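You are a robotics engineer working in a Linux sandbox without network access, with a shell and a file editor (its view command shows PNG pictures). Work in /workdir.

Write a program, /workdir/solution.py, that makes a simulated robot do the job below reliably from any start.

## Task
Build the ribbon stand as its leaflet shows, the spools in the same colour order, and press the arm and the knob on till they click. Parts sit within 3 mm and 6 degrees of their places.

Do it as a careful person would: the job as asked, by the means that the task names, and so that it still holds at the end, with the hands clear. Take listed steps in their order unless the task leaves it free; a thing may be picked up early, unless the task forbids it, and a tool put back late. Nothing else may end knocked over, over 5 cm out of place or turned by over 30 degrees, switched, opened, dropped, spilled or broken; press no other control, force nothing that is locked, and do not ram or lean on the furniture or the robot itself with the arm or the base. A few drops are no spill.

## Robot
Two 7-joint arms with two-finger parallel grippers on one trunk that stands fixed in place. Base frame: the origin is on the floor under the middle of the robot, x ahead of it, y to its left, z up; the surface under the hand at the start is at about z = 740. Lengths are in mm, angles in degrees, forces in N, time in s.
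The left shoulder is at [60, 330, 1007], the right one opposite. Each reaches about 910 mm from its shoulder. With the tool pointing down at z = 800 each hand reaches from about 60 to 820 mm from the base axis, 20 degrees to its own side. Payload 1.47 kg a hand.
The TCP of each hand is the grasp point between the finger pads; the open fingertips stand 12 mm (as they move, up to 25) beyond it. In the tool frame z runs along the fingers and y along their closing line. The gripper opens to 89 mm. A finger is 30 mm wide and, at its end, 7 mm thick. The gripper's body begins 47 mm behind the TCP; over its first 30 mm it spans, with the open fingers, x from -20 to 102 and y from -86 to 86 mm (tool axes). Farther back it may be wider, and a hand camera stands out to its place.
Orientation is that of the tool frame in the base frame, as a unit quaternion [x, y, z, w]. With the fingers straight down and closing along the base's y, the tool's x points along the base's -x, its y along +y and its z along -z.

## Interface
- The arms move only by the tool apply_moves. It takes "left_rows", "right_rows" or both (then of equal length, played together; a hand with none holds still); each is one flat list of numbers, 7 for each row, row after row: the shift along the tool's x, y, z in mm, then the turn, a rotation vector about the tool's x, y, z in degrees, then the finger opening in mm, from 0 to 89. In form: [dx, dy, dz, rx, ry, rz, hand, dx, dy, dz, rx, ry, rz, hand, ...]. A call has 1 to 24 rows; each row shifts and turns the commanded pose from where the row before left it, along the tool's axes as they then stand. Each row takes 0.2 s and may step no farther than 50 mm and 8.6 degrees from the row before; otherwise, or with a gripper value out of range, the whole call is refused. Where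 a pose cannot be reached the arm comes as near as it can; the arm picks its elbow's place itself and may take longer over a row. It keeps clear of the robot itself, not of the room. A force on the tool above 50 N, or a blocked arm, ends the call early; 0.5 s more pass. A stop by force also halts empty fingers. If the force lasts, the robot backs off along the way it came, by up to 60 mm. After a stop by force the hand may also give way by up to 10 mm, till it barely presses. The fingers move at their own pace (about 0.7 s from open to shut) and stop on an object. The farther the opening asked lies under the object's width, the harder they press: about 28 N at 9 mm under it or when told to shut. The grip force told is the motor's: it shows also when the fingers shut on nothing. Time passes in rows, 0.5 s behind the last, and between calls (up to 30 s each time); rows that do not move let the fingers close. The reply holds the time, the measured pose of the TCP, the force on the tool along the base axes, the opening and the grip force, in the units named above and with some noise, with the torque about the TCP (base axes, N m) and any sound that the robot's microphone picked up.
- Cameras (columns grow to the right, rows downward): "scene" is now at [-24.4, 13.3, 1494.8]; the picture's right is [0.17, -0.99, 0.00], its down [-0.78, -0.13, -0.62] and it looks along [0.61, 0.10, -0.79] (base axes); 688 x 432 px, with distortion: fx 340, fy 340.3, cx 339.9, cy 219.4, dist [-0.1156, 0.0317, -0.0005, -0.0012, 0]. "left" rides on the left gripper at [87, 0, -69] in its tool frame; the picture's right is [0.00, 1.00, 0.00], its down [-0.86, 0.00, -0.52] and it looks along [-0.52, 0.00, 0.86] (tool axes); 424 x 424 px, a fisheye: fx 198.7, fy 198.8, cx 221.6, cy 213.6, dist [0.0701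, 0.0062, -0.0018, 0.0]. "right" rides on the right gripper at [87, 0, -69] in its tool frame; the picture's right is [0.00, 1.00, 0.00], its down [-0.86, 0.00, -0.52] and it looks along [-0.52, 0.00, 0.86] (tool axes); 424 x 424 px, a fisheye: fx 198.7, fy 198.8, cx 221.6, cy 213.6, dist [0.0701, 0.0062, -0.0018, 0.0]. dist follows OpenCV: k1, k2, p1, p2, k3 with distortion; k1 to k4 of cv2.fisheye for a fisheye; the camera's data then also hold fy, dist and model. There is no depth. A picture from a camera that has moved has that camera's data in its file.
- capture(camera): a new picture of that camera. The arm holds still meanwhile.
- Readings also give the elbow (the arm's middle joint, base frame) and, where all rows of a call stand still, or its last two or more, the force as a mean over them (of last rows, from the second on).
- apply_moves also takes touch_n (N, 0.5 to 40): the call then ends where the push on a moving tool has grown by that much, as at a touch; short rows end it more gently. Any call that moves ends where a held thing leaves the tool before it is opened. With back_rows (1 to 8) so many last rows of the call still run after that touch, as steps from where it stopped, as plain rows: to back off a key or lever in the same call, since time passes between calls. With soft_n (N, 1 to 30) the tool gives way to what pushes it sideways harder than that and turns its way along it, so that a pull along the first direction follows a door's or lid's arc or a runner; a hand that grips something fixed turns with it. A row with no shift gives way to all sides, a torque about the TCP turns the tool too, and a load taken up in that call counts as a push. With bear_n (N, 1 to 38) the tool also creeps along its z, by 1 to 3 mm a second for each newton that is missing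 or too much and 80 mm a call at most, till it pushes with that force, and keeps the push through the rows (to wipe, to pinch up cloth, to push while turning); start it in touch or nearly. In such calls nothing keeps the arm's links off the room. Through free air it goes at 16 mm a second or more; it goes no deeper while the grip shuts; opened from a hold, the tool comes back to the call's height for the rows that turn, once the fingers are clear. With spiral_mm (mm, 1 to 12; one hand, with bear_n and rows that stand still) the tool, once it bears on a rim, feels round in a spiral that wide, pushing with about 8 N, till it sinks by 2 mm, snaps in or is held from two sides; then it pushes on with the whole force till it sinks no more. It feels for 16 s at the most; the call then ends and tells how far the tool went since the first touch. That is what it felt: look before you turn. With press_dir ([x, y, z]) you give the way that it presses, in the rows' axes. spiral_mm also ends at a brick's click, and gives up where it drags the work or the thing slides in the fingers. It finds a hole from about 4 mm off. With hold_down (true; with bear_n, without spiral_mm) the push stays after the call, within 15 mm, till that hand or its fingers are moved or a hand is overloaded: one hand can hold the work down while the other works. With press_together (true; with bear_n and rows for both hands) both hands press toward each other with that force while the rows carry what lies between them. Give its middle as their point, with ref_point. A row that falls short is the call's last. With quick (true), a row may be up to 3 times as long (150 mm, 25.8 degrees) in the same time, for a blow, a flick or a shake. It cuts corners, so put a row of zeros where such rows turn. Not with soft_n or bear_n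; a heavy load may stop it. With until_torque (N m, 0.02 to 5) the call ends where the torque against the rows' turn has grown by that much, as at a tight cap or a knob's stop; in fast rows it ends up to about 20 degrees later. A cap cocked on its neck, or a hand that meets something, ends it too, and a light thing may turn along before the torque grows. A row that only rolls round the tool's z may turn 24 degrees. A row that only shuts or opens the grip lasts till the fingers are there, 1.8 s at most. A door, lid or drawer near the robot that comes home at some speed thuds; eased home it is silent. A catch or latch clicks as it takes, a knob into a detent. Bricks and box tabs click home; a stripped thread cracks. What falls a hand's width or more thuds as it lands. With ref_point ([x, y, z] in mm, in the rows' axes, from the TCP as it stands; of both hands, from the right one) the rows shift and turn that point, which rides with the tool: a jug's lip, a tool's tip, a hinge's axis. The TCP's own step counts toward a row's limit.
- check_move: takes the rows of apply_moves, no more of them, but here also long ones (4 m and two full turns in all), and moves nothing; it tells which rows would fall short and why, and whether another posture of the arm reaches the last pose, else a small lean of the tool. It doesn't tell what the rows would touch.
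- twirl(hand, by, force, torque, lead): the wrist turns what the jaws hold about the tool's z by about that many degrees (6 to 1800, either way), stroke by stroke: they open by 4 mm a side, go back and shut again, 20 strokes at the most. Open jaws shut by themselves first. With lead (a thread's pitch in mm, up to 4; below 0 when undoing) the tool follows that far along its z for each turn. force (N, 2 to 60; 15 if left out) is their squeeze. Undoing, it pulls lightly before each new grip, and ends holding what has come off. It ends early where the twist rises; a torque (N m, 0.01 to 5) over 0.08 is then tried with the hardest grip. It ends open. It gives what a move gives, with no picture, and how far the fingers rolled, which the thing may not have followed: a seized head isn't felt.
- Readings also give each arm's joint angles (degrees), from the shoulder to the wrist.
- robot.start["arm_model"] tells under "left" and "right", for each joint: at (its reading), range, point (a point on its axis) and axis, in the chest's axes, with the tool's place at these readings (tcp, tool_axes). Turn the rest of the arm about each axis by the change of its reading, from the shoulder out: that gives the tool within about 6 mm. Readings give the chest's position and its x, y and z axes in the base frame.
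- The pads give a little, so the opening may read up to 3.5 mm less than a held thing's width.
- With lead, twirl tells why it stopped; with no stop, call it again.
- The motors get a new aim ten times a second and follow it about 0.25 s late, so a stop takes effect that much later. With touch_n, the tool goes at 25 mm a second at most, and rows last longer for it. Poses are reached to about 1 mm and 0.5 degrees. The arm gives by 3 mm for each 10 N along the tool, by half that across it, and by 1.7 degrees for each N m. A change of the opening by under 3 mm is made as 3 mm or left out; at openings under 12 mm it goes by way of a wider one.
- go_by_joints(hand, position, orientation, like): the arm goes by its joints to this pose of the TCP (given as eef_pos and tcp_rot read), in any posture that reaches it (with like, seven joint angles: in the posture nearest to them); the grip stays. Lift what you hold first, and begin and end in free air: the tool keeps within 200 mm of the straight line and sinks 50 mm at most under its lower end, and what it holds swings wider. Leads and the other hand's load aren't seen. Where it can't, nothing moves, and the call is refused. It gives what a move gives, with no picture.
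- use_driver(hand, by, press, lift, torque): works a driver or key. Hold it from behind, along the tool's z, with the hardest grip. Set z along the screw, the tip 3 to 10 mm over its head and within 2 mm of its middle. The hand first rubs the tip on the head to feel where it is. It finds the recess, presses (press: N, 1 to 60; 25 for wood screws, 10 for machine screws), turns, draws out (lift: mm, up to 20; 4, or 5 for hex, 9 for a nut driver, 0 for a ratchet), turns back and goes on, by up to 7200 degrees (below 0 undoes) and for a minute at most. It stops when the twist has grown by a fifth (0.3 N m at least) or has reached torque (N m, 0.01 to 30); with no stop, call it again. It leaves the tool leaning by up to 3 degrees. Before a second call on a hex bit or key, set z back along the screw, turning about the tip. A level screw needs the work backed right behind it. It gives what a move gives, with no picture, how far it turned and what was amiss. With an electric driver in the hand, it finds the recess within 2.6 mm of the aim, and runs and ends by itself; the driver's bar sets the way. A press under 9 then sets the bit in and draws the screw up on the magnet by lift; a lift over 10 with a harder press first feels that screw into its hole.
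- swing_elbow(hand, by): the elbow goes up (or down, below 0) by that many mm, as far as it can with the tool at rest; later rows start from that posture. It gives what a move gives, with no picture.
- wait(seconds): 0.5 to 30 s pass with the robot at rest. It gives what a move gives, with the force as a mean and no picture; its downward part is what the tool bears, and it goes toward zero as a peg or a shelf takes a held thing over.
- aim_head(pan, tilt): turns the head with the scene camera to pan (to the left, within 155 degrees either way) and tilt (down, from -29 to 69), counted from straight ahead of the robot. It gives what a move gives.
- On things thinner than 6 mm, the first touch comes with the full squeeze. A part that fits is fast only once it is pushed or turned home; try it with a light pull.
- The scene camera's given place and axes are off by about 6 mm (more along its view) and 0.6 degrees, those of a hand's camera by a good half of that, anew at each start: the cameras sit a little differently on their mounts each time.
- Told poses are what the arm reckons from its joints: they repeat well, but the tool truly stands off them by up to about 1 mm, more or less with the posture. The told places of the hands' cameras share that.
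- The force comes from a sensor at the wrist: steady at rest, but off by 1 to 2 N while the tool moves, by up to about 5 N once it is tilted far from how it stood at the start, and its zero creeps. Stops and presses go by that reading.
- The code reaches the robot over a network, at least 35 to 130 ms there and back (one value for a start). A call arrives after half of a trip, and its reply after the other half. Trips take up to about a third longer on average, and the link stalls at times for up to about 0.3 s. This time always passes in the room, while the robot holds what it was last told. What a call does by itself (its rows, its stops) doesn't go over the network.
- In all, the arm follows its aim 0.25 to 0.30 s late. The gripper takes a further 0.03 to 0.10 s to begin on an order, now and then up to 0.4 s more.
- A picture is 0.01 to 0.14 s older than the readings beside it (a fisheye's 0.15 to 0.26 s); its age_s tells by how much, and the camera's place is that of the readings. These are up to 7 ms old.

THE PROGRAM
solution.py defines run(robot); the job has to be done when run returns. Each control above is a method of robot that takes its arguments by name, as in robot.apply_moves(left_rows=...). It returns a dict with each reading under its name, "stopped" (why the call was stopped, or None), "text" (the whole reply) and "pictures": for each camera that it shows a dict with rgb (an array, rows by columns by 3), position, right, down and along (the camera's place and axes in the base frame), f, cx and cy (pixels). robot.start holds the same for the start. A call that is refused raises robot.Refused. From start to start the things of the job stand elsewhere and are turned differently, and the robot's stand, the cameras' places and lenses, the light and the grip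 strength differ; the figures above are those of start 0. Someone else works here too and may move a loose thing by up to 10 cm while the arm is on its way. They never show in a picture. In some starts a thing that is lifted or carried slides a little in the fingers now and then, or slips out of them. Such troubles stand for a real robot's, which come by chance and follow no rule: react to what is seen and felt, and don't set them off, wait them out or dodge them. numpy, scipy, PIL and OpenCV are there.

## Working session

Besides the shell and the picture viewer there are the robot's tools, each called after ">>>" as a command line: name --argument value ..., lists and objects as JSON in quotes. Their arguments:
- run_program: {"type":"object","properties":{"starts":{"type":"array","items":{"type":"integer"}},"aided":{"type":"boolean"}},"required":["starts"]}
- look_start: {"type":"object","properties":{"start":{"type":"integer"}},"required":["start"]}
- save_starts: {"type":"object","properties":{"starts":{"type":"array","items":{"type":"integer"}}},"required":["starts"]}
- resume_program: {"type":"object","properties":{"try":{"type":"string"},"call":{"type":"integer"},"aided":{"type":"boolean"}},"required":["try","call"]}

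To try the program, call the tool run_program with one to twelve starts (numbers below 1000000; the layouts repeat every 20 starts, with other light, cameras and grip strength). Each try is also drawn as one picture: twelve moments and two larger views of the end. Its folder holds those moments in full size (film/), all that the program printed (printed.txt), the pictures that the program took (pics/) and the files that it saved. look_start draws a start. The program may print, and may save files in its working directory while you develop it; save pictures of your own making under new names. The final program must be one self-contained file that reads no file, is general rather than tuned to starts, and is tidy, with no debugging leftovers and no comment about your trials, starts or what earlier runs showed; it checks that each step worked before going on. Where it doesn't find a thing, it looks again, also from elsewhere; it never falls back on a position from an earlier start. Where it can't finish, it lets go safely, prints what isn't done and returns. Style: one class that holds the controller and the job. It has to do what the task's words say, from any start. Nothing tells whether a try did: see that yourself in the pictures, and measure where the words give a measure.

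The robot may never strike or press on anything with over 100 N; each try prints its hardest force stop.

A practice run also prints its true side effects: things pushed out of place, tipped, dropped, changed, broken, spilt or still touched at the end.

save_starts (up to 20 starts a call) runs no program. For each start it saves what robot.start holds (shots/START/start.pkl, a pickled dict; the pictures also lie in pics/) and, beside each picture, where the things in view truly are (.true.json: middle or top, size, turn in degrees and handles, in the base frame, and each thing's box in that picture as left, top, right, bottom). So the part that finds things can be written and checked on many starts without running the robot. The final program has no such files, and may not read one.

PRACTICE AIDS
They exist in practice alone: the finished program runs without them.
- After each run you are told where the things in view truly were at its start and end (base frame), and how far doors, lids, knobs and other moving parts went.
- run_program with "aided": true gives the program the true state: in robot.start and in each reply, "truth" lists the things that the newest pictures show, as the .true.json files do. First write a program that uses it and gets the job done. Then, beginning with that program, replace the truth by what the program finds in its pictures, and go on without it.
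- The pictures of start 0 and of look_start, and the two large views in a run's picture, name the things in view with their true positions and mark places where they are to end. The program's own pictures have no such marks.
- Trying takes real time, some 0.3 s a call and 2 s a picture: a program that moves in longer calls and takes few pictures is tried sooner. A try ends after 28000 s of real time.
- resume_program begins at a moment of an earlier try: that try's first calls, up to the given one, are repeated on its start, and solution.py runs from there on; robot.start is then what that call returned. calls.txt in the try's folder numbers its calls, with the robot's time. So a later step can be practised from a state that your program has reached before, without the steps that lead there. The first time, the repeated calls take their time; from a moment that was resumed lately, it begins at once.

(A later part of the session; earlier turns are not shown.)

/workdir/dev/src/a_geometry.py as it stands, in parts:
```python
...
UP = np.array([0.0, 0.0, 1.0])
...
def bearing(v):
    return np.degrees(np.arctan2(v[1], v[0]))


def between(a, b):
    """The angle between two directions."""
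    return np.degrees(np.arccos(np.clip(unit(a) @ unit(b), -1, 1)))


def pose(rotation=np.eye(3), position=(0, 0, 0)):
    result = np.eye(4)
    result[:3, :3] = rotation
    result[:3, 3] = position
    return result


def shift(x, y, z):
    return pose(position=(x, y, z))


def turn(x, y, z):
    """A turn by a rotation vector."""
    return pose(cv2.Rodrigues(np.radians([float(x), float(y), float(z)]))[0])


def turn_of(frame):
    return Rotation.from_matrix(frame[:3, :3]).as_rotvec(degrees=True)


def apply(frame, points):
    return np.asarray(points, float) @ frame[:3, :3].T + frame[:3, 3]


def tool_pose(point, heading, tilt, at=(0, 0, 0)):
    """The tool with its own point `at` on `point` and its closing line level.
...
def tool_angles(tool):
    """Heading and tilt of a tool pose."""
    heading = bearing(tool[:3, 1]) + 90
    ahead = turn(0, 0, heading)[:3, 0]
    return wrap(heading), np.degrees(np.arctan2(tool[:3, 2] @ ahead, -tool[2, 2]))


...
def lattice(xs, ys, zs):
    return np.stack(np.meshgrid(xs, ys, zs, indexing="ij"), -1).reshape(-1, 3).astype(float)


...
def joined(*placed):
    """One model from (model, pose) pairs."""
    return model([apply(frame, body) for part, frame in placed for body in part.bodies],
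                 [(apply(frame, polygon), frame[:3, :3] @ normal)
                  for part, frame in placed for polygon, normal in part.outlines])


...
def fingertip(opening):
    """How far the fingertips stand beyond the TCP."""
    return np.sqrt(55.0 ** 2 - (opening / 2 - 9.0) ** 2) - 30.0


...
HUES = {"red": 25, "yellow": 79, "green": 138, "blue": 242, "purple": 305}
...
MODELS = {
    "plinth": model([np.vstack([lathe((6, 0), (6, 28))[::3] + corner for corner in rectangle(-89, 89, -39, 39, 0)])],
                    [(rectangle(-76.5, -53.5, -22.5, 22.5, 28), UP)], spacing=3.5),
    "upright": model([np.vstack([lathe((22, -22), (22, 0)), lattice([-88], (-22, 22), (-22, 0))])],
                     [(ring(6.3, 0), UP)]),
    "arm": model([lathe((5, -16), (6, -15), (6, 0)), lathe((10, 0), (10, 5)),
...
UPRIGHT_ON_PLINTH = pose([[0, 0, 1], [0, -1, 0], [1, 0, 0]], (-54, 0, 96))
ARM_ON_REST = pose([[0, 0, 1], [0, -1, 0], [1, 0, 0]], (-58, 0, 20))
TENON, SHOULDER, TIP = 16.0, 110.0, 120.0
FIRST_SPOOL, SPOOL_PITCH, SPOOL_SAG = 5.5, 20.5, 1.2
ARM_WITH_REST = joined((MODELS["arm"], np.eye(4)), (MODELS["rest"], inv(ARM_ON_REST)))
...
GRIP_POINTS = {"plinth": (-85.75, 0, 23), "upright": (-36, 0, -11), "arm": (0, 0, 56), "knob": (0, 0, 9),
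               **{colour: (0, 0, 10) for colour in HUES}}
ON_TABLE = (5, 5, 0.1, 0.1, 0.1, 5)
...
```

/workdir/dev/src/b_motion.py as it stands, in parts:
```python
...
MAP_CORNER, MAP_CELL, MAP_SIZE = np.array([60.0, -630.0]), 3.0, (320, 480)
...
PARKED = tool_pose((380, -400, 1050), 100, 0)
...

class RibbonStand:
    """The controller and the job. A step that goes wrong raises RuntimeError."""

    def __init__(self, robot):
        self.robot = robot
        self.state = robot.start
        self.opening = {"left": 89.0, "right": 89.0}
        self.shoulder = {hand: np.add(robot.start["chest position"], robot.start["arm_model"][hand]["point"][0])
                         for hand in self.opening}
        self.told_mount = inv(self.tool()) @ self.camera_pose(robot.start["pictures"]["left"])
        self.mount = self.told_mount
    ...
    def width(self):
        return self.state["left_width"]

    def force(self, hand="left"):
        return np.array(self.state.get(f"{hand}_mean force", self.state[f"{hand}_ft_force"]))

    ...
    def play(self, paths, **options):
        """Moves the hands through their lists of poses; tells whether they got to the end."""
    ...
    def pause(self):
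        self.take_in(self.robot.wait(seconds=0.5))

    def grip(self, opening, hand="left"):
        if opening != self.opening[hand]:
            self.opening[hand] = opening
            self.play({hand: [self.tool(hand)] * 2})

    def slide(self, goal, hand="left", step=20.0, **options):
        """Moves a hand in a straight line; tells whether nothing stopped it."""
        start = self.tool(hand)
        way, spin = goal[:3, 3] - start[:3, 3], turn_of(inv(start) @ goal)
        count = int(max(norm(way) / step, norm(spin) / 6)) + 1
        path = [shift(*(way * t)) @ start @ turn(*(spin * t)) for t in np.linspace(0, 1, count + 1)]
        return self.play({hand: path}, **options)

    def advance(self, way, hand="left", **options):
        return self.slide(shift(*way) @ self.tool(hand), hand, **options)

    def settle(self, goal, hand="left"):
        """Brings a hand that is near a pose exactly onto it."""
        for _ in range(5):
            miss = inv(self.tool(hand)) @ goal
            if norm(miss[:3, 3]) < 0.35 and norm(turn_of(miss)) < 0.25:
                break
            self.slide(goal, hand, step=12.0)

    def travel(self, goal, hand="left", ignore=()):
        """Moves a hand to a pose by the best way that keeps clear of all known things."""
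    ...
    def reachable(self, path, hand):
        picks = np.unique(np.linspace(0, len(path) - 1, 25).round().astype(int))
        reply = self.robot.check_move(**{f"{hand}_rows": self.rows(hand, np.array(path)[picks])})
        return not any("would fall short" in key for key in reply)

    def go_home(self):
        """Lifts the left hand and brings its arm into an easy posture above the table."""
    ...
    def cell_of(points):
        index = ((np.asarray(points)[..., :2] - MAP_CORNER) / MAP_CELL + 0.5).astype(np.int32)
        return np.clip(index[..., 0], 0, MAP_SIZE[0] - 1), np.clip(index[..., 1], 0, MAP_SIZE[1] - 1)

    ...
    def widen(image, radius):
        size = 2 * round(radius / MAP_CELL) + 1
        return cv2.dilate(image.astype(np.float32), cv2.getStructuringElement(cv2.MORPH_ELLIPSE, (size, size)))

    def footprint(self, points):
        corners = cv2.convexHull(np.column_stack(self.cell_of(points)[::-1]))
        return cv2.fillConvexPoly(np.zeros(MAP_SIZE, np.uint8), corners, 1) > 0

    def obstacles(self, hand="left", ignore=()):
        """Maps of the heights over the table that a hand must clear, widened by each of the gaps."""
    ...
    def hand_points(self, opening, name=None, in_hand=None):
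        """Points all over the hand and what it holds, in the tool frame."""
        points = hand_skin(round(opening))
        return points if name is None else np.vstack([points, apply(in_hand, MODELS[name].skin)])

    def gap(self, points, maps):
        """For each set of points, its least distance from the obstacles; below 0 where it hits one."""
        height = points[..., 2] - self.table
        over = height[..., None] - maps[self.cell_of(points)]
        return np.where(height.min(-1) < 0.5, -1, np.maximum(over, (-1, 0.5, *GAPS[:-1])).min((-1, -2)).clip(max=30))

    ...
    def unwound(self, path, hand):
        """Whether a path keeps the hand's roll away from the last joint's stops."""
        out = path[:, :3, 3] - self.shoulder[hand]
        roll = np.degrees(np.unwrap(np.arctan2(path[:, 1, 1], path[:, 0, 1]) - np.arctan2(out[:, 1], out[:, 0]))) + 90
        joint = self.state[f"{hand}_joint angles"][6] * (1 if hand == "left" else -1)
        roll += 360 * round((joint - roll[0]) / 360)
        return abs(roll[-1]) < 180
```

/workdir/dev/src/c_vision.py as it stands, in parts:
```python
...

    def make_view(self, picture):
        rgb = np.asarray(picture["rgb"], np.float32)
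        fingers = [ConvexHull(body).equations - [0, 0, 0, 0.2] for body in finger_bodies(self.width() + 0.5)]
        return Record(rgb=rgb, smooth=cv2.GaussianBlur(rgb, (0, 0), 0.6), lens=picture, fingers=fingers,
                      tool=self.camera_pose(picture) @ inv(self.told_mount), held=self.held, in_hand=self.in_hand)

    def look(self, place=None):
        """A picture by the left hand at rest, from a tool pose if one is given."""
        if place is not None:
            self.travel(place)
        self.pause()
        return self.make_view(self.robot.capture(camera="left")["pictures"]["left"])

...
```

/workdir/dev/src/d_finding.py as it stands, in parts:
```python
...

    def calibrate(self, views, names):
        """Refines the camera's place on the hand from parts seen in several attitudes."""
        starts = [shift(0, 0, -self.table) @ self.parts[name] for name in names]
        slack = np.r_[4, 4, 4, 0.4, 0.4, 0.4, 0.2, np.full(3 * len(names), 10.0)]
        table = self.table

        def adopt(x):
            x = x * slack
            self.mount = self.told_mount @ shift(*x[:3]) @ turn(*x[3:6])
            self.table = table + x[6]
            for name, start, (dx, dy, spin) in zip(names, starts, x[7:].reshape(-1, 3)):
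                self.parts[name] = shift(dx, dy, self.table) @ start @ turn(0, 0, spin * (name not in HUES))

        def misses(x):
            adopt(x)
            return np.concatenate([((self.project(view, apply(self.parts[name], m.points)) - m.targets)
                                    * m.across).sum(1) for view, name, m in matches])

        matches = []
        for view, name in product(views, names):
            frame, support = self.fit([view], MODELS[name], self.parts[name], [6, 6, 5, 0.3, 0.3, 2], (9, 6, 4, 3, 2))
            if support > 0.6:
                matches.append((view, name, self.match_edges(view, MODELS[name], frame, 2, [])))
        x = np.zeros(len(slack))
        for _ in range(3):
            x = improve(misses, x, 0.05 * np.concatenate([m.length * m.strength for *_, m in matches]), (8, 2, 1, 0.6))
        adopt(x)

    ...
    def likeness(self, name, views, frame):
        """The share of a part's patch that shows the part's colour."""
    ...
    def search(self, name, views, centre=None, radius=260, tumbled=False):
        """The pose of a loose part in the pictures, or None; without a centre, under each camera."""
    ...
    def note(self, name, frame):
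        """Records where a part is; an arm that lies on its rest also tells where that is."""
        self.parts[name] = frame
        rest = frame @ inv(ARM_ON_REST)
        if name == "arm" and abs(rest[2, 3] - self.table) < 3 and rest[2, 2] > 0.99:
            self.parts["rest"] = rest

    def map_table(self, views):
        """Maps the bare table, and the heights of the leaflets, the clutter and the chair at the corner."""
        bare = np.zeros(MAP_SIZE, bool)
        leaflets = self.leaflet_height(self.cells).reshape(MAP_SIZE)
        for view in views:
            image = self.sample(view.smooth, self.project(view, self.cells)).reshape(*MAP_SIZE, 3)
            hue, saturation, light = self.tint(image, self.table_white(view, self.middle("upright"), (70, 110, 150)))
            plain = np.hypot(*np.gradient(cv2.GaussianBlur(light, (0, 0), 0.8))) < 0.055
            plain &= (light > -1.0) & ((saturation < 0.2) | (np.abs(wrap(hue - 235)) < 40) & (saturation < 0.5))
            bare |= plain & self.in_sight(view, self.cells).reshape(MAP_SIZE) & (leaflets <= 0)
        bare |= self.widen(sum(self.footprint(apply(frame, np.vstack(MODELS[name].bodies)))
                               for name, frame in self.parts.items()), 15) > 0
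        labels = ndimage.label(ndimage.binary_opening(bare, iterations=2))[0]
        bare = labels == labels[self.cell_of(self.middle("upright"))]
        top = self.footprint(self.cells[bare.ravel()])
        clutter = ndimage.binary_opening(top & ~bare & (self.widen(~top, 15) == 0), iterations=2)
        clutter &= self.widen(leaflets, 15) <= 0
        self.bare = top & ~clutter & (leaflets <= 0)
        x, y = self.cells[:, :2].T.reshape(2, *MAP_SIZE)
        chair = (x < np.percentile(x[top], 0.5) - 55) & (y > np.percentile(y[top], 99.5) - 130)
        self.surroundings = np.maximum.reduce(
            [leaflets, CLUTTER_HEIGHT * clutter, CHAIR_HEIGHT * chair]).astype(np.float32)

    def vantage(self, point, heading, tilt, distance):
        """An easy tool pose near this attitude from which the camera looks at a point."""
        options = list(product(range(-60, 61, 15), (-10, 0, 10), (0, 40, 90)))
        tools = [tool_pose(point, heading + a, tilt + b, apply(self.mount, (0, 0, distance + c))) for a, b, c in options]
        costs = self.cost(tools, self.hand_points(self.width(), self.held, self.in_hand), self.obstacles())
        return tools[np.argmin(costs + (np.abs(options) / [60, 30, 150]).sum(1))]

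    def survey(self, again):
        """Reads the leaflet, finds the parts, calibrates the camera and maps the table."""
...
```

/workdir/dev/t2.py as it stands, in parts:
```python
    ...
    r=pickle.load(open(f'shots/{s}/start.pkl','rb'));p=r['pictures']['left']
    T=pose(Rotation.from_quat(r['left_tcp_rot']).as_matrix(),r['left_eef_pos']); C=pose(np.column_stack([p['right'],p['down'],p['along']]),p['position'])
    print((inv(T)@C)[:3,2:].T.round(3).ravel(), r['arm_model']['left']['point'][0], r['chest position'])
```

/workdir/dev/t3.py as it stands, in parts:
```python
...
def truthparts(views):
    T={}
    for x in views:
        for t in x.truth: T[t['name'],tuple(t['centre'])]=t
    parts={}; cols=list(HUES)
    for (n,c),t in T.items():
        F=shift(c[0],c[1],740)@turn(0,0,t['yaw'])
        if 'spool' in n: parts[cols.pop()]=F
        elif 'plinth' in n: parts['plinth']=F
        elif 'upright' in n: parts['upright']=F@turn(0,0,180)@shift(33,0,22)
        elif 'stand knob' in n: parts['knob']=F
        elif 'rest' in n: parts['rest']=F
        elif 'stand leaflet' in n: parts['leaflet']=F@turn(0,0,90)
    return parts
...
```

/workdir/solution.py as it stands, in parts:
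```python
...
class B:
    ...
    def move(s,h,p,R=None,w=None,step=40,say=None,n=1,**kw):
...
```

View /workdir/v/a.png

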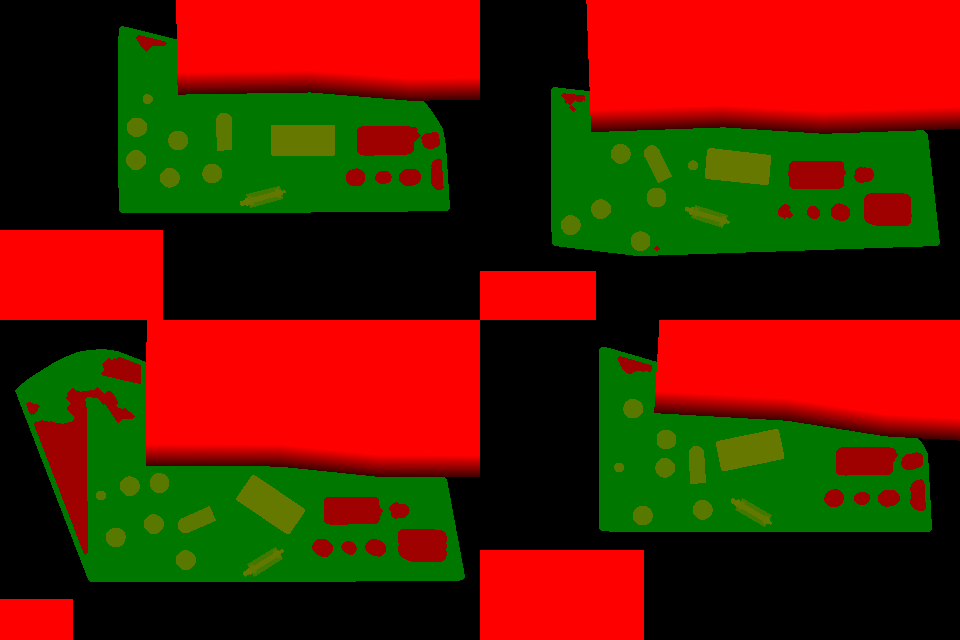

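```bash
cd /workdir && python3 - <<'E'
p='/workdir/dev/src/d_finding.py'; s=open(p).read()
a=s.index("        bare |= self.widen(sum("); b=s.index("        self.surroundings = np.maximum")
s=s[:a]+'''        x, y = self.cells[:, :2].T.reshape(2, *MAP_SIZE)
        near = x < self.leaflet[0, 3]
        labels = ndimage.label(ndimage.binary_opening(bare & near, iterations=2))[0]
        known = self.widen(sum(self.footprint(apply(frame, np.vstack(MODELS[name].bodies)))
                               for name, frame in self.parts.items()), 18) > 0
        top = self.footprint(self.cells[labels.ravel() == 1 + np.bincount(labels[known], minlength=2)[1:].argmax()])
        front = np.median(np.where(top, x, np.inf).min(0)[top.any(0)]) - 3
        left = np.median(np.where(top, y, -np.inf).max(1)[top.any(1)]) + 3
        top = (x > front + 9) & (y < left - 9) & (y > y[top].min()) & (self.widen(leaflets, 9) <= 0)
        clutter = ndimage.binary_opening(top & near & ~bare & ~known, iterations=3)
        chair = (x < front - 55) & (y > left - 120)
        self.bare = top & ~clutter & near
'''+s[b:]
open(p,'w').write(s)
E
cat > dev/src/e_handling.py <<'E'

    # ------------------------------------------------------------------ picking and placing

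    def grasp(self, name, frame, side, tilt, along=0.0):
        """The grasp of a part at a pose; `side` is the camera's heading, counted from the part's length."""
        axis_level = abs(frame[2, 2]) < 0.7
        if name == "plinth":
            heading, width, spare = bearing(frame[:3, 0]), 18.5, 13
        elif name == "upright":
            heading, width, spare = bearing(frame[:3, 0]), 22 if axis_level else 44, 18
        else:
            heading, width, spare = bearing(frame[:3, 2]) * axis_level, {"arm": 12, "knob": 26}.get(name, 56), 18
        point = apply(frame @ shift(along, 0, 0), GRIP_POINTS[name])
        bottom = apply(frame, np.vstack(MODELS[name].bodies))[:, 2].min()
        point[2] = max(point[2] - 13, 2.5 + (bottom if bottom > self.table + 15 else self.table))
        corner = (-15 * np.sign(tilt), 0, fingertip(width))
        tool = tool_pose(point, heading + side, tilt, corner if abs(tilt) > 35 else (0, 0, corner[2] - 7))
        tool[2, 3] += point[2] - apply(tool, corner)[2]
        in_hand = inv(tool) @ frame
        if name not in ("plinth", "upright"):
            in_hand = in_hand @ turn(0, 0, bearing(-in_hand[2, :2]) * (abs(in_hand[2, 2]) < 0.99))
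        return Record(tool=tool, in_hand=in_hand, width=width, opening=width + spare, choice=(side, tilt, along))

    def grasps(self, name, frame, choices, maps):
        """Those of the chosen grasps that the hand can take, the best first."""
        options = [self.grasp(name, frame, *choice) for choice in choices]
        if options:
            points = self.hand_points(options[0].opening)
            costs = sum(self.cost([shift(0, 0, rise) @ option.tool for option in options], points, maps)
                        for rise in (0, HOVER))
            for option, cost in zip(options, costs):
                option.cost = cost
        return sorted((option for option in options if option.cost < 100), key=lambda option: option.cost)

    @staticmethod
    def fitting_choices(name, frame):
        """The grasps with which a part that lies so can go onto the stand."""
        if name == "upright":
            return [(0, -15, 30), (0, -22, 30), (180, 58, 36), (180, 45, 36)]
        if name == "arm":
            return [(0, -20), (0, -5)]
        return list(product(range(-180, 180, 10), [49])) if frame[2, 2] > 0.7 else []

    @staticmethod
    def moving_choices(name, frame):
        """The grasps with which a part can be set down elsewhere."""
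        if name == "plinth":
            return list(product((-90, 90), (0, 15)))
        if name == "upright" or abs(frame[2, 2]) < 0.7:
            return list(product((0, 180), (-15, 0, 15, 30, 45)))
        return list(product(range(-180, 180, 15), (-20, 0, 25)))

    def pick(self, name, choose):
        """Picks a part up with the grasp that `choose` gives for it, looking at it again on the way."""
        for _ in range(6):
            grasp = choose()
            self.grip(grasp.opening)
            view = self.look(shift(0, 0, HOVER) @ grasp.tool)
            if self.relocate(name, view) > 5:
                continue
            tool = self.grasp(name, self.parts[name], *grasp.choice).tool
            self.settle(shift(0, 0, 32) @ tool)
            if self.slide(shift(0, 0, 1) @ tool, touch_n=5.0):
                self.settle(tool)
                frame, support = self.fit([self.look()], MODELS[name], self.parts[name], (2, 2, 0.3, 0.1, 0.1, 1))
                if support > 0.35 and norm(self.middle(name, frame) - self.middle(name)) < 4:
                    self.grip(0.0)
                    self.pause()
                    if -4 < self.width() - grasp.width < 2:
                        self.take(name, frame)
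                        return grasp
                    self.grip(grasp.opening)
            self.slide(shift(0, 0, HOVER) @ tool)
        raise RuntimeError(f"the {name} could not be picked up")

    def take(self, name, frame):
        """Records a part as held, squared up between the shut fingers."""
        in_hand = inv(self.tool()) @ frame
        centre = apply(in_hand, GRIP_POINTS[name]) * [1, 0, 1]
        if name not in ("plinth", "upright"):
            up = -in_hand[2, :2] if abs(in_hand[2, 2]) < 0.99 else in_hand[0, :2]
            in_hand = in_hand @ turn(0, 0, bearing(up))
        across = in_hand[:3, np.abs(in_hand[1, :3]).argmax()]
        rotation = turn(*np.degrees(np.cross(across * np.sign(across[1]), (0, 1, 0)))) @ pose(in_hand[:3, :3])
        self.held, self.held_width = name, self.width()
        self.in_hand = shift(*centre) @ rotation @ shift(*np.negative(GRIP_POINTS[name]))
        self.in_hand = self.fit([self.look()], MODELS[name], self.in_hand, (1, 0.4, 1, 0.3, 0.3, 0.3),
                                (3, 2, 2), centre, in_hand=True)[0]

    def relocate(self, name, view):
        """Finds a part again in a close picture; gives how far it is from where it was."""
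        before = self.parts[name]
        on_rest = name == "arm" and "rest" in self.parts and norm(self.parts["rest"] @ ARM_ON_REST - before) < 3
        frame, support = self.fit([view], ARM_WITH_REST if on_rest else MODELS[name], before, ON_TABLE)
        if support < 0.6 or self.likeness(name, [view], frame) < 0.6:
            frame = self.search(name, [view], self.middle(name), 130)
        if frame is None:
            del self.parts[name]
            raise RuntimeError(f"the {name} is no longer where it was")
        self.note(name, frame)
        return norm(apply(frame, GRIP_POINTS[name]) - apply(before, GRIP_POINTS[name])) + between(
            *(f[:3, 0 if name in ("plinth", "upright") else 2] for f in (frame, before)))

    def measure_held(self, views):
        """Measures how the held part sits in the fingers now."""
        name, pivot = self.held, (0, 0, fingertip(self.width()) - 10)
        slack = (4, 0.4, 4, 0.5, 4, 0.5)
        fits = [self.fit(views, MODELS[name], self.in_hand, slack, reaches, pivot, in_hand=True)
                for reaches in ((3, 2, 2), (12, 9, 6, 4, 3, 2, 2))]
        self.in_hand = fits[int(fits[1][1] > fits[0][1] + 0.03)][0]

    def let_go(self, retreat):
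        name, self.held = self.held, None
        self.parts[name] = self.tool() @ self.in_hand
        self.grip(min(89.0, self.held_width + 13))
        self.advance(retreat)

    def set_down(self, frame):
        """Carries the held part to a pose on the table and leaves it there."""
        tool = frame @ inv(self.in_hand)
        self.travel(shift(0, 0, 14) @ tool)
        self.settle(shift(0, 0, 14) @ tool)
        self.slide(shift(0, 0, 0.3) @ tool, touch_n=7.0)
        self.let_go(UP * 45)

    def spots(self, name, frames, maps):
        """Those of the poses at which a part would lie free on the bare table, each with its gap."""
        frames = np.array(frames)
        points = MODELS[name].skin @ frames[:, :3, :3].transpose(0, 2, 1) + frames[:, None, :3, 3]
        points[..., 2] = self.table + 1
        on_table = self.bare[self.cell_of(points)].all(1)
        gaps = self.gap(points[on_table], maps + 99 * (maps > 0))
        return frames[on_table][gaps >= 6], gaps[gaps >= 6]

    def move_part(self, name, targets):
        """Moves a part to the best of the (cost, pose) pairs that `targets` gives and one grasp can serve."""
        def choose():
            maps = self.obstacles(ignore=(name, "rest") if name == "arm" else [name])
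            costs, frames = zip(*sorted(targets(), key=lambda pair: pair[0])[:80], (100, self.parts[name]))
            best = Record(cost=100)
            for grasp in self.grasps(name, self.parts[name], self.moving_choices(name, self.parts[name]), maps):
                tools = np.array(frames) @ inv(self.parts[name]) @ grasp.tool
                totals = grasp.cost + np.array(costs) + self.cost(tools, self.hand_points(grasp.opening), maps)
                if totals.min() < best.cost:
                    best, grasp.cost, grasp.goal = grasp, totals.min(), tools[totals.argmin()]
            if best.cost >= 100:
                raise RuntimeError(f"there is no way to move the {name}")
            return best

        goal = self.pick(name, choose).goal
        self.advance(UP * 14, step=7.0)
        self.set_down(goal @ self.in_hand)
E
cat > dev/src/f_job.py <<'E'

    # ------------------------------------------------------------------ the stand

    def seat(self, name, plinth=None):
        """Where a part belongs: on the stand as last measured, or on a plinth at a given pose."""
        if name == "upright":
            return (self.parts["plinth"] if plinth is None else plinth) @ UPRIGHT_ON_PLINTH
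        base = self.parts["upright" if name == "arm" else "arm"] if plinth is None else plinth @ UPRIGHT_ON_PLINTH
        if name in HUES:
            return base @ shift(0, 0, FIRST_SPOOL + SPOOL_PITCH * self.order.index(name))
        return base @ shift(0, 0, SHOULDER * (name == "knob"))

    def stroke(self, name):
        """How far a part goes from first meeting the stand to its seat."""
        if name in HUES:
            return TIP - FIRST_SPOOL - SPOOL_PITCH * self.order.index(name)
        return {"upright": SOCKET, "arm": TENON, "knob": TIP - SHOULDER}[name]

    def fitting_tool(self, name, in_hand, short, aside=(0, 0), plinth=None):
        """The tool pose that holds a part so far short of its seat, and so far off its line."""
        offset = (short, aside[1], aside[0]) if name == "upright" else (*aside, short)
        return self.seat(name, plinth) @ shift(*offset) @ inv(in_hand)

    @staticmethod
    def brace_tool(upright):
        """The right hand's pose with its fingertips at the upright's back, behind the hole."""
        return tool_pose(apply(upright, (2, 0, -22.3)), bearing(upright[:3, 2]), 60, (15, 0, fingertip(BRACE_OPENING)))

    def brace(self):
        """Sets the right hand's fingertips behind the upright; tells whether the hand had to move."""
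        goal, axis = self.brace_tool(self.parts["upright"]), self.parts["upright"][:3, 2]
        miss = goal[:3, 3] - self.tool("right")[:3, 3]
        if self.braced and norm(miss) < 4 and miss @ axis < 1.5:
            return False
        if not self.braced or norm(miss) > 20:
            self.unbrace()
            self.grip(BRACE_OPENING, "right")
            self.travel(shift(*(-25 * axis)) @ goal, "right")
            self.braced = True
            self.settle(shift(*(-6 * axis)) @ goal, "right")
        self.slide(goal, "right", step=2.0)
        return True

    def unbrace(self):
        if self.braced:
            self.advance(-30 * self.tool("right")[:3, 2], "right")
            self.braced = False
            self.travel(PARKED, "right")

    def measure_stand(self, views):
        """Measures the stand as far as it is built; gives the share of its edges that show."""
        def refit(names, slack, pivot, reaches):
            shape = joined(*[(MODELS[name], self.parts[name]) for name in names])
            others = [(MODELS[name].solids, self.parts[name]) for name in self.done if name not in names]
            change, support = self.fit(views, shape, np.eye(4), slack, reaches, pivot, blockers=others)
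            for name in names:
                self.parts[name] = change @ self.parts[name]
            return support

        support = refit(self.done, (6, 6, 0.3, 0.1, 0.1, 3), None, (12, 8, 5, 3, 2))
        if "upright" in self.done:
            refit(["plinth"], (2, 2, 0.3, 0.1, 0.1, 1), None, (4, 3, 2))
            support = refit(self.done[1:], (1, 1, 0.5, 1.5, 1.5, 1.5), apply(self.parts["upright"], (-78, 0, -11)),
                            (8, 5, 3, 2, 2))
        return support

    # ------------------------------------------------------------------ the job

    def site_costs(self, plinths):
        """How easily both hands can build on a plinth at each of these poses."""
        maps, plinths = self.obstacles(ignore=("plinth", "upright")), np.asarray(plinths)
        spool = self.grasp("red", np.eye(4) + shift(0, 0, self.table) - np.eye(4), 0, 49)
        arm = self.grasp("arm", shift(0, 0, self.table) @ ARM_ON_REST, 0, -20)
        upright = self.grasp("upright", shift(0, 0, self.table + 22), 0, -15, 30)

        def cost(tool, opening, hand="left"):
            return self.cost(plinths @ tool, self.hand_points(opening), maps, hand)

        def held(name, grasp, short):
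            return cost(self.fitting_tool(name, grasp.in_hand, short, plinth=np.eye(4)), grasp.opening)

        brace = self.brace_tool(UPRIGHT_ON_PLINTH)
        return (held(self.order[0], spool, 0) + held(self.order[0], spool, 140) + held("arm", arm, 0)
                + held("upright", upright, 0) + cost(shift(-25, 0, 0) @ brace, BRACE_OPENING, "right"))

    def sites(self):
        """Places for the plinth with the arm pointing to the left hand, each with its cost."""
        here = self.parts["plinth"]
        frames = [shift(*(here[:3, 3] + offset)) @ heading for heading in (turn(0, 0, a) for a in range(60, 125, 10))
                  for offset in lattice(range(-150, 61, 10), range(-120, 121, 15), [0])]
        frames, gaps = self.spots("plinth", frames, self.obstacles(ignore=["plinth"]))
        if not len(frames):
            return []
        return zip(self.site_costs(frames) + 20 / gaps + norm(frames[:, :3, 3] - here[:3, 3], axis=1) / 400, frames)

    def place_plinth(self):
        """Leaves the plinth where both hands can work on it, or moves it to such a place."""
        for _ in range(3):
            best = min((cost for cost, _ in self.sites()), default=99)
            if self.site_costs([self.parts["plinth"]])[0] < min(best + 0.5, 99):
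                return
            self.move_part("plinth", self.sites)
            self.relocate("plinth", self.look(self.vantage(self.middle("plinth"), 0, 25, 220)))
        raise RuntimeError("the plinth does not stand where it can be built on")

    def fitting_grasps(self, name, frame, maps):
        """The grasps of a part at a pose that also serve to fit it, the best first."""
        options = self.grasps(name, frame, self.fitting_choices(name, frame), maps)
        if name == "upright":
            for option in options:
                option.in_hand = option.in_hand @ turn(180 * (frame[2, 2] < -0.7) * 0, 0, 0)
                tool = self.fitting_tool(name, option.in_hand, 0)
                option.cost += self.cost([tool], self.hand_points(option.opening), maps)[0]
        if name == "arm":
            for option in options:
                option.cost += option.choice[1] > -20
        return sorted((option for option in options if option.cost < EASY), key=lambda option: option.cost)

    def fetch(self, name):
        """Picks a part up for fitting; one that lies badly for that is first set down anew."""
        def maps():
            return self.obstacles(ignore=(name, "rest") if name == "arm" else [name])

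        def choose():
            options = self.fitting_grasps(name, self.parts[name], maps())
            if not options:
                raise RuntimeError(f"the {name} lies badly")
            return options[0]

        def better_places():
            middle, around = self.middle(name), self.obstacles(ignore=[name])
            turned = [shift(*middle) @ turn(0, 0, spin) @ shift(*-middle) @ self.parts[name]
                      for spin in (range(0, 360, 20) if name in ("upright", "arm") else [0])]
            offsets = lattice(range(-240, 241, 30), range(-240, 241, 30), [0])
            frames, gaps = self.spots(name, [shift(*offset) @ frame for offset in offsets for frame in turned], around)
            costs = norm(frames[:, :3] @ [*MODELS[name].middle, 1] - middle, axis=1) / 150 + 15 / gaps
            for k in np.argsort(costs)[:250]:
                for option in self.fitting_grasps(name, frames[k], around)[:1]:
                    yield costs[k] + option.cost, frames[k]

        if not self.fitting_grasps(name, self.parts[name], maps()):
            self.unbrace()
        if not self.fitting_grasps(name, self.parts[name], maps()):
            self.move_part(name, better_places)
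        self.pick(name, choose)
        self.advance(UP * 35, step=12.0)

    def line_up(self, name, aside):
        """Measures the stand and the held part, and brings the part into line just before the stand."""
        short = self.stroke(name)
        for _ in range(3):
            if name == "upright":
                places = [self.fitting_tool(name, self.in_hand, short + 25, (50, side)) for side in (-35, 35)]
            else:
                places = [self.fitting_tool(name, self.in_hand, short + 22, (rise, 0)) for rise in (90, 45)]
            views = [self.look(place) for place in places]
            if self.measure_stand(views) < 0.4:
                raise RuntimeError("the stand is not as it was")
            if name == "upright" or not self.brace():
                break
        self.measure_held(views[-1:])
        self.slide(self.fitting_tool(name, self.in_hand, short + 18, aside))
        self.settle(self.fitting_tool(name, self.in_hand, short + 8, aside))
        self.settle(self.fitting_tool(name, self.in_hand, short + 2.5, aside))

    def remaining(self, name):
        """How far the held part is from its seat, along its way there."""
        return (inv(self.seat(name)) @ self.tool() @ self.in_hand)[0 if name == "upright" else 2, 3]

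    def feed(self, name, aside, stops):
        """Pushes the held part on in short steps; tells whether it passed the stops without being blocked."""
        self.pause()
        at_rest, axis = self.force(), self.seat(name)[:3, 0 if name == "upright" else 2]
        for short in stops:
            self.slide(self.fitting_tool(name, self.in_hand, short, aside), step=2.0)
            if (self.force() - at_rest) @ axis > BLOCKED:
                return False
        return True

    def engage(self, name, depth):
        """Starts the held part on the stand by a depth, trying beside the measured line where it is blocked."""
        stroke = self.stroke(name)
        for aside in np.array(TRIALS) * (0.7 if name == "upright" else 1):
            self.line_up(name, aside)
            if self.feed(name, aside, np.linspace(stroke, stroke - depth, round(depth / 2.7) + 1)):
                return aside
            self.slide(self.fitting_tool(name, self.in_hand, stroke + 20, aside), step=4.0)
        raise RuntimeError(f"the {name} does not go on")

    def press(self, limit):
        """Both hands close in along the arm until it clicks or the push reaches a limit; then they ease off."""
        axis = self.parts["upright"][:3, 2]
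        self.pause()
        at_rest, brace = self.force(), self.tool("right")

        def squeeze(left, right, count):
            self.play({hand: [shift(*(axis * way * t)) @ self.tool(hand) for t in np.linspace(0, 1, count + 1)]
                       for hand, way in (("left", -left), ("right", right))})

        push, given = 0.0, np.zeros(2)
        while not self.clicked and push < limit and given[0] < 12 + limit:
            step = np.array([1.5, 1.2 * (push > 4)])
            squeeze(*step, 1)
            push = (self.force() - at_rest) @ axis
            given += step
        for _ in range(25):
            if (self.force() - at_rest) @ axis < 1.5:
                break
            step = np.array([1.5, min(1.2, given[1])])
            squeeze(*-step, 1)
            given -= step
        self.slide(brace, "right", step=2.0)

    def fit_upright(self):
        aside = self.engage("upright", 8)
        self.slide(self.fitting_tool("upright", self.in_hand, -2, aside), touch_n=8.0)
        if self.remaining("upright") > 2.5:
            raise RuntimeError("the upright does not go down")
        self.let_go(UP * 50)

    def fit_spool(self, name):
        aside = self.engage(name, TIP - SHOULDER + 8)
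        if not self.slide(self.fitting_tool(name, self.in_hand, 3, aside), touch_n=6.0):
            raise RuntimeError(f"the {name} spool sticks on the arm")
        self.settle(self.fitting_tool(name, self.in_hand, 0, aside))
        self.let_go(self.seat(name)[:3, 2] * (self.stroke(name) + 20))

    def fit_clicking(self, name):
        """Presses the arm or the knob on: by the grip, and where that is too weak with the shut fingertips."""
        self.clicked = False
        self.engage(name, self.stroke(name) - 3)
        self.press(GRIP_PUSH)
        axis = self.seat(name)[:3, 2]
        self.let_go(UP * 40 if name == "arm" else axis * 45)
        if not self.clicked:
            end = apply(self.parts[name], (0, 0, np.vstack(MODELS[name].bodies)[:, 2].max()))
            tool = tool_pose(end + 5 * axis, bearing(axis), 0, (-15, 0, fingertip(0) - 10))
            self.grip(0.0)
            self.travel(shift(*(15 * axis)) @ tool)
            self.settle(tool)
            self.press(FIRM_PUSH)
            self.advance(25 * axis)
        if not self.clicked:
            raise RuntimeError(f"the {name} did not click")

    def confirm(self, name):
        """Checks in a picture that a part sits in its place, and measures the stand with it."""
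        self.parts[name] = self.seat(name) @ shift(-SPOOL_SAG * (name in HUES), 0, 0)
        self.done.append(name)
        heading = bearing(self.parts["plinth"][:3, 0])
        views = [self.look(self.vantage(self.middle(name), heading - 70, 5, 170))]
        self.measure_stand(views)
        others = [(MODELS[other].solids, self.parts[other]) for other in self.done if other != name]
        frame, support = self.fit(views, MODELS[name], self.parts[name], (3, 3, 1, 2, 2, 2), blockers=others)
        if support < 0.35 or norm(self.middle(name, frame) - self.middle(name)) > 3:
            self.done.remove(name)
            raise RuntimeError(f"the {name} is not in its place")

    def build(self, name):
        if name == "plinth":
            self.place_plinth()
            self.done.append(name)
            return
        self.fetch(name)
        if name == "upright":
            self.fit_upright()
        elif name in HUES:
            self.fit_spool(name)
        else:
            self.fit_clicking(name)
        self.confirm(name)

    def run(self):
        self.survey(0)
        for name in ("plinth", "upright", "arm", *self.order, "knob"):
            self.build(name)
        self.unbrace()
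        self.go_home()


def run(robot):
    RibbonStand(robot).run()
E
python3 - <<'E'
p='/workdir/dev/src/b_motion.py'; s=open(p).read()
s=s.replace('''

class RibbonStand:''','''HOVER, BRACE_OPENING = 70.0, 18.0
EASY = 4.5
BLOCKED, GRIP_PUSH, FIRM_PUSH = 3.0, 19.0, 43.0
TRIALS = [(0, 0), (0, 0), (-1.4, 0), (1.4, 0), (0, 1.4), (0, -1.4), (-2.6, 0), (2.6, 0)]


class RibbonStand:''')
open(p,'w').write(s)
p='/workdir/dev/src/a_geometry.py'; s=open(p).read()
s=s.replace("TENON, SHOULDER, TIP = 16.0, 110.0, 120.0","SOCKET, TENON, SHOULDER, TIP = 20.0, 16.0, 110.0, 120.0")
open(p,'w').write(s)
E
cat > dev/debug.py <<'E'


# ---- development wrapper (not part of the final program)
import pickle as _pickle, traceback as _tb, time as _time, sys as _sys
class _Rec:
    def __init__(s, robot):
        s.robot=robot; s.start=robot.start; s.Refused=robot.Refused; s.calls=[]; s.n=0; s.truth=None
    def __getattr__(s, name):
        def f(**kw):
            s.n+=1
            try: r=getattr(s.robot,name)(**kw)
            except s.Refused as e:
                _log('REFUSED',name,str(e)[:200]); s.calls.append((name,kw,str(e))); raise
            s.calls.append((name,kw,r))
            if name=='capture': s.truth=r.get('truth')
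            if r.get('stopped') or r.get('heard'): _log('  !',name,str(r.get('stopped'))[:130],r.get('heard'),r.get('left_eef_pos'),r.get('left_width'))
            if name=='check_move' and 'fall short' in r['text'] and any('fall short' in k for k in r): _log('  check:',r['text'][:160].replace('\n',' '))
            return r
        return f
_LOG=[]; _R=[None]; _FITS=[]
def _f(x):
    if isinstance(x,np.ndarray) and x.shape==(4,4): return f'{x[:3,3].round(1).tolist()}/{np.round(tool_angles(x)).tolist()}'
    if isinstance(x,np.ndarray): return str(x.round(2).tolist())
    if isinstance(x,(float,np.floating)): return f'{x:.2f}'
    if callable(x) or isinstance(x,Record) or isinstance(x,list) and x and isinstance(x[0],Record): return '.'
    return str(x)
def _log(*a): _LOG.append(f'{_R[0].n:4d} '+' '.join(map(_f,a)))
def _wrap(name,before=None,after=None):
    if not hasattr(RibbonStand,name): return
    orig=getattr(RibbonStand,name)
    def g(self,*a,**k):
        c=before(self,*a,**k) if before else None
        r=orig(self,*a,**k)
        if after: after(self,r,c,*a,**k)
        return r
    setattr(RibbonStand,name,g)
_TN={'plinth':'stand plinth','upright':'stand upright','arm':'stand arm','knob':'stand knob','rest':'dowel rest'}
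def _err(self,name,frame):
    c=[(norm(self.middle(name,frame)-t['centre']),i) for i,t in enumerate(_R[0].truth or []) if _TN.get(name,'spool') in t['name']]
    if not c: return ''
    t=_R[0].truth[min(c)[1]]
    return f"{name} err{(self.middle(name,frame)-t['centre']).round(1).tolist()}t{t['tilt']}"
for _n in ('build','engage','press','move_part','unbrace','go_home','set_down','recover','roll_over','survey','look_around'):
    _wrap(_n,lambda self,*a,_n=_n,**k:_log('==' if _n=='build' else ' ',_n,*a,'t',self.state['time_s']))
_wrap('travel',lambda self,goal,hand='left',**k:_time.process_time(),lambda self,r,c,goal,hand='left',**k:_log('    travel',hand[0],goal,np.round(self.state[hand+'_joint angles']).astype(int),_time.process_time()-c))
_wrap('make_view',None,lambda self,r,c,*a:setattr(r,'n',_R[0].n))
def _fit(self,r,c,views,shape,guess,slack,reaches=None,pivot=None,in_hand=False,blockers=()):
    who=_sys._getframe(2).f_code.co_name
    if who not in('search','calibrate'): _FITS.append((who,views,shape,r,in_hand,blockers,self.mount))
_wrap('fit',None,_fit)
_wrap('calibrate',None,lambda self,r,c,*a:_log('  mount',(inv(self.told_mount)@self.mount)[:3,3],turn_of(inv(self.told_mount)@self.mount),self.table,self.order,*[_err(self,n,f) for n,f in self.parts.items()]))
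_wrap('relocate',None,lambda self,r,c,name,view:_log('  relocate',name,'moved',r,'sup',_FITS[-1][3][1],_err(self,name,self.parts[name])))
_wrap('pick',None,lambda self,r,c,name,ch:_log('  picked',name,r.choice,r.cost,'w',self.width(),'sup',_FITS[-2][3][1],_FITS[-1][3][1],self.in_hand[:3,3],_err(self,name,self.tool()@self.in_hand)))
_wrap('measure_held',lambda self,*a:self.in_hand,lambda self,r,c,*a:_log('  held',(inv(c)@self.in_hand)[:3,3],turn_of(inv(c)@self.in_hand),'sup',_FITS[-2][3][1],_FITS[-1][3][1],'w',self.width(),_err(self,self.held,self.tool()@self.in_hand)))
_wrap('measure_stand',lambda self,*a,**k:dict(self.parts),lambda self,r,c,*a,**k:_log('  stand sup',r,'moved',self.middle(self.done[-1])-self.middle(self.done[-1],c[self.done[-1]]),'lean',-np.degrees(np.arcsin(self.parts[self.done[-1]][2,2])),*[_err(self,n,self.parts[n]) for n in dict.fromkeys(self.done[:3]+self.done[-1:])]))
_wrap('brace',None,lambda self,r,c:r and _log('  braced',self.tool('right'),self.force('right')))
_wrap('feed',None,lambda self,r,c,name,aside,*a:_log('  feed',r,aside,(inv(self.seat(name))@self.tool()@self.in_hand)[:3,3],self.force()))
_wrap('take_in',None,lambda self,r,c,reply:reply.get('heard') and _log('  force',self.force(),self.force('right')))
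_wrap('confirm',None,lambda self,r,c,name:_log('  confirm',name,'sup',_FITS[-1][3][1],(inv(self.parts[name])@_FITS[-1][3][0])[:3,3]))
def run(robot):
    r=_R[0]=_Rec(robot); job=_R.append(RibbonStand(r)) or _R[-1]
    try: job.run()
    except Exception: _log(_tb.format_exc()[-900:]); print(_LOG[-1][-300:])
    finally:
        if not getattr(robot,'replay',False):
            open('log.txt','w').write('\n'.join(_LOG)+'\n'); _pickle.dump((robot.start,r.calls),open('rec.pkl','wb'))
        print('done',job.done,'calls',r.n,'cpu',round(_time.process_time()))
E
cat > dev/build.sh <<'E'
#!/bin/bash
cd /workdir; cat dev/src/*.py > solution.py
[ "$1" = final ] || cat dev/debug.py >> solution.py
python3 -c "import solution" && wc -l solution.py; rm -rf __pycache__
E
chmod +x dev/build.sh; bash dev/build.sh; df -h /workdir | tail -1
```

```text
1324 solution.py
/dev/vda        252G  1.6G   80G   2% /
```

>>> run_program --starts '[3]' --aided true

```text
start 3: the program ran to its end; ended at 649 s after 609 calls; force stops 0; side effects: none; picture: runs/014_start3/film.png
truly, at the start (base frame, mm): ribbon stand plinth middle [545.0, 110.0, 754.0], turned 89.0 degrees; ribbon stand upright middle [440.0, 311.0, 751.0], turned 90.0 degrees; satin ribbon spool middle [702.0, 477.0, 750.0], turned 8.0 degrees; satin ribbon spool middle [580.0, 399.0, 750.0], turned -176.0 degrees; satin ribbon spool middle [606.0, 271.0, 750.0], turned 23.0 degrees; satin ribbon spool middle [359.0, 310.0, 750.0], turned -177.0 degrees; satin ribbon spool middle [421.0, 434.0, 750.0], turned -175.0 degrees; ribbon stand arm middle [432.0, 26.0, 760.0], turned 13.0 degrees; ribbon stand knob middle [444.0, 171.0, 750.0], turned 27.0 degrees; dowel rest middle [434.0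, 20.0, 750.0], turned -77.0 degrees; pressure cup middle [432.0, -155.0, 747.0], turned -90.0 degrees
truly, at the end (base frame, mm): ribbon stand plinth middle [544.0, 110.0, 754.0], turned 89.0 degrees; ribbon stand upright middle [543.0, 46.0, 803.0], turned -97.0 degrees; satin ribbon spool middle [543.0, 74.0, 834.0], turned -180.0 degrees; satin ribbon spool middle [544.0, 94.0, 833.0], turned 0.0 degrees; satin ribbon spool middle [544.0, 114.0, 832.0], turned 179.0 degrees; satin ribbon spool middle [545.0, 134.0, 831.0], turned 178.0 degrees; satin ribbon spool middle [545.0, 154.0, 830.0], turned 179.0 degrees; ribbon stand arm middle [544.0, 110.0, 834.0], turned -157.0 degrees; ribbon stand knob middle [545.0, 180.0, 831.0], turned -5.0 degrees; dowel rest middle [434.0, 20.0, 750.0], turned -77.0 degrees; pressure cup middle [432.0, -155.0, 747.0], turned -90.0 degrees; ribbon stand leaflet middle [767.0, 159.0, 873.0], turned -89.0 degrees; waxer thumb nut middle [432.0, -235.0, 747.0], turned -90.0 degrees; worn wax ring middle [432.0, -315.0, 748.0], turned -90.0 degrees; yarn waxer leaflet middle [771.0, -295.0, 873.0], turned -90.0 degrees; new wax ring middle [542.0, -385.0, 748.0], turned -90.0 degrees
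**k)
  File "solution.py", line 1246, in build
    self.confirm(name)
    ~~~~~~~~~~~~^^^^^^
  File "solution.py", line 1290, in g
    r=orig(self,*a,**k)
  File "solution.py", line 1232, in confirm
    raise RuntimeError(f"the {name} is not in its place")
RuntimeError: the knob is not in its place

done ['plinth', 'upright', 'arm', 'red', 'yellow', 'green', 'blue', 'purple'] calls 609 cpu 34
```

```bash
cd /workdir && grep -v "travel" runs/014_start3/log.txt | cut -c1-260; ls -la runs/014_start3
```

```text
total 1600
drwxr-xr-x  4 agent agent    4096 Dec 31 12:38 .
drwxr-xr-x 22 agent agent    4096 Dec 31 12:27 ..
-rw-r--r--  1 agent agent   13591 Jan  1  1970 calls.txt
drwxr-xr-x  2 agent agent    4096 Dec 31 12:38 film
-rw-r--r--  1 agent agent 1524401 Jan  1  1970 film.png
drwxr-xr-x  2 agent agent    4096 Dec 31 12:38 pics
-rw-r--r--  1 agent agent     396 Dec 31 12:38 printed.txt
-rw-r--r--  1 agent agent   70732 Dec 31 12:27 solution.pygrep: runs/014_start3/log.txt: No such file or directory
```

View /workdir/runs/014_start3/film.png

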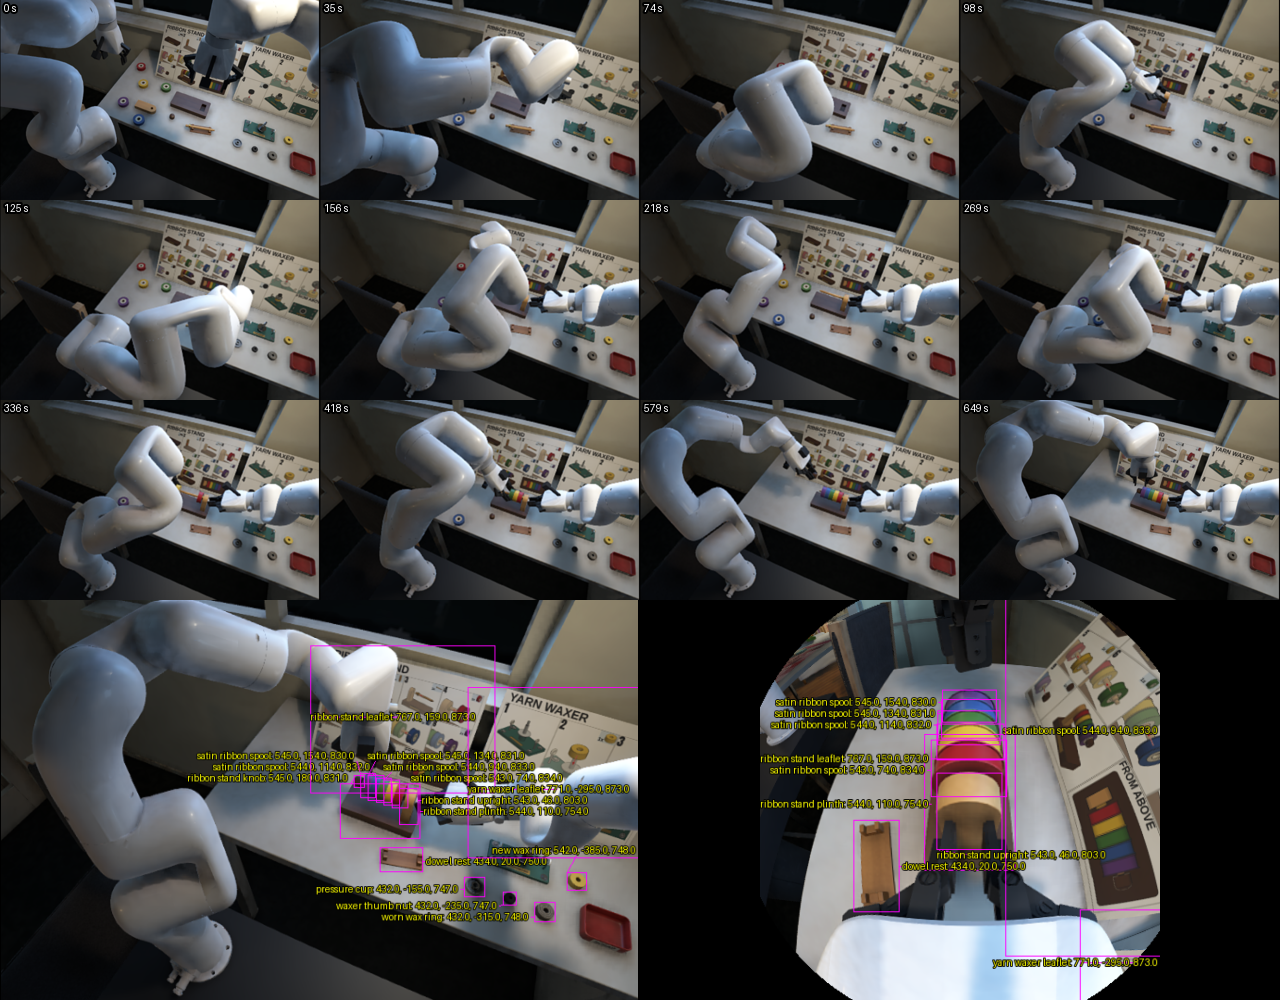

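```bash
cd /workdir
ls runs/014_start3/pics | wc -l; ls runs/014_start3/pics | sed -n '1,8p;$p'; python3 - <<'E'
p='/workdir/dev/debug.py'; s=open(p).read()
s=s.replace("            s.calls.append((name,kw,r))\n","            s.calls.append((name,kw,_slim(r)))\n")
s=s.replace("class _Rec:","""def _slim(r):
    r={k:v for k,v in r.items() if k!='text' or r.get('stopped') or 'time_s' not in r}
    r['pictures']={c:{k:v for k,v in p.items() if k!='rgb'} for c,p in r.get('pictures',{}).items()}
    return r
class _Rec:""")
s=s.replace("_pickle.dump((robot.start,r.calls)","_pickle.dump((_slim(robot.start),r.calls)")
s=s.replace("print(_LOG[-1][-300:])","print(_LOG[-1][-150:])")
s=s.replace("def _wrap(name","import builtins as _b\ndef print(*a): _log('PRINT',*a); _b.print(*a)\ndef _wrap(name")
open(p,'w').write(s)
p='/workdir/dev/src/f_job.py'; s=open(p).read()
s=s.replace("                option.in_hand = option.in_hand @ turn(180 * (frame[2, 2] < -0.7) * 0, 0, 0)\n","")
s=s.replace('np.eye(4) + shift(0, 0, self.table) - np.eye(4)','shift(0, 0, self.table)')
s=s.replace("if support < 0.35 or norm(self.middle(name, frame) - self.middle(name)) > 3:\n            self.done","if support < 0.1 or norm(self.middle(name, frame) - self.middle(name)) > 6:\n            self.done")
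a=s.index("    def run(self):")
s=s[:a]+'''    def look_around(self):
        """Finds the stand and the loose parts again from above."""
        views = [self.look(place) for place in LOOKOUTS]
        loose = [name for name in ("plinth", "upright", *HUES, "arm", "knob") if name not in self.done]
        for name in loose:
            self.parts.pop(name, None)
        for name in loose:
            frame = self.search(name, views)
            if frame is None:
                frame = self.search(name, views, tumbled=True)
            if frame is not None:
                self.note(name, frame)

    def recover(self):
        if self.held:
            raise KeyError
        self.unbrace()
        self.grip(89.0)
        self.go_home()
        self.look_around()

    def run(self):
        self.survey(0)
        for name in ("plinth", "upright", "arm", *self.order, "knob"):
            for attempt in range(3):
                try:
                    if attempt:
                        self.recover()
                    self.build(name)
                    break
                except RuntimeError as trouble:
                    print(trouble)
            else:
                break
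        self.unbrace()
        self.go_home()


def run(robot):
    RibbonStand(robot).run()
'''
open(p,'w').write(s)
E
bash dev/build.sh
```

```text
126
000_left.json
000_left.png
000_right.json
000_right.png
000_scene.json
000_scene.png
009_left.json
009_left.png
657_left.png
1359 solution.py
```

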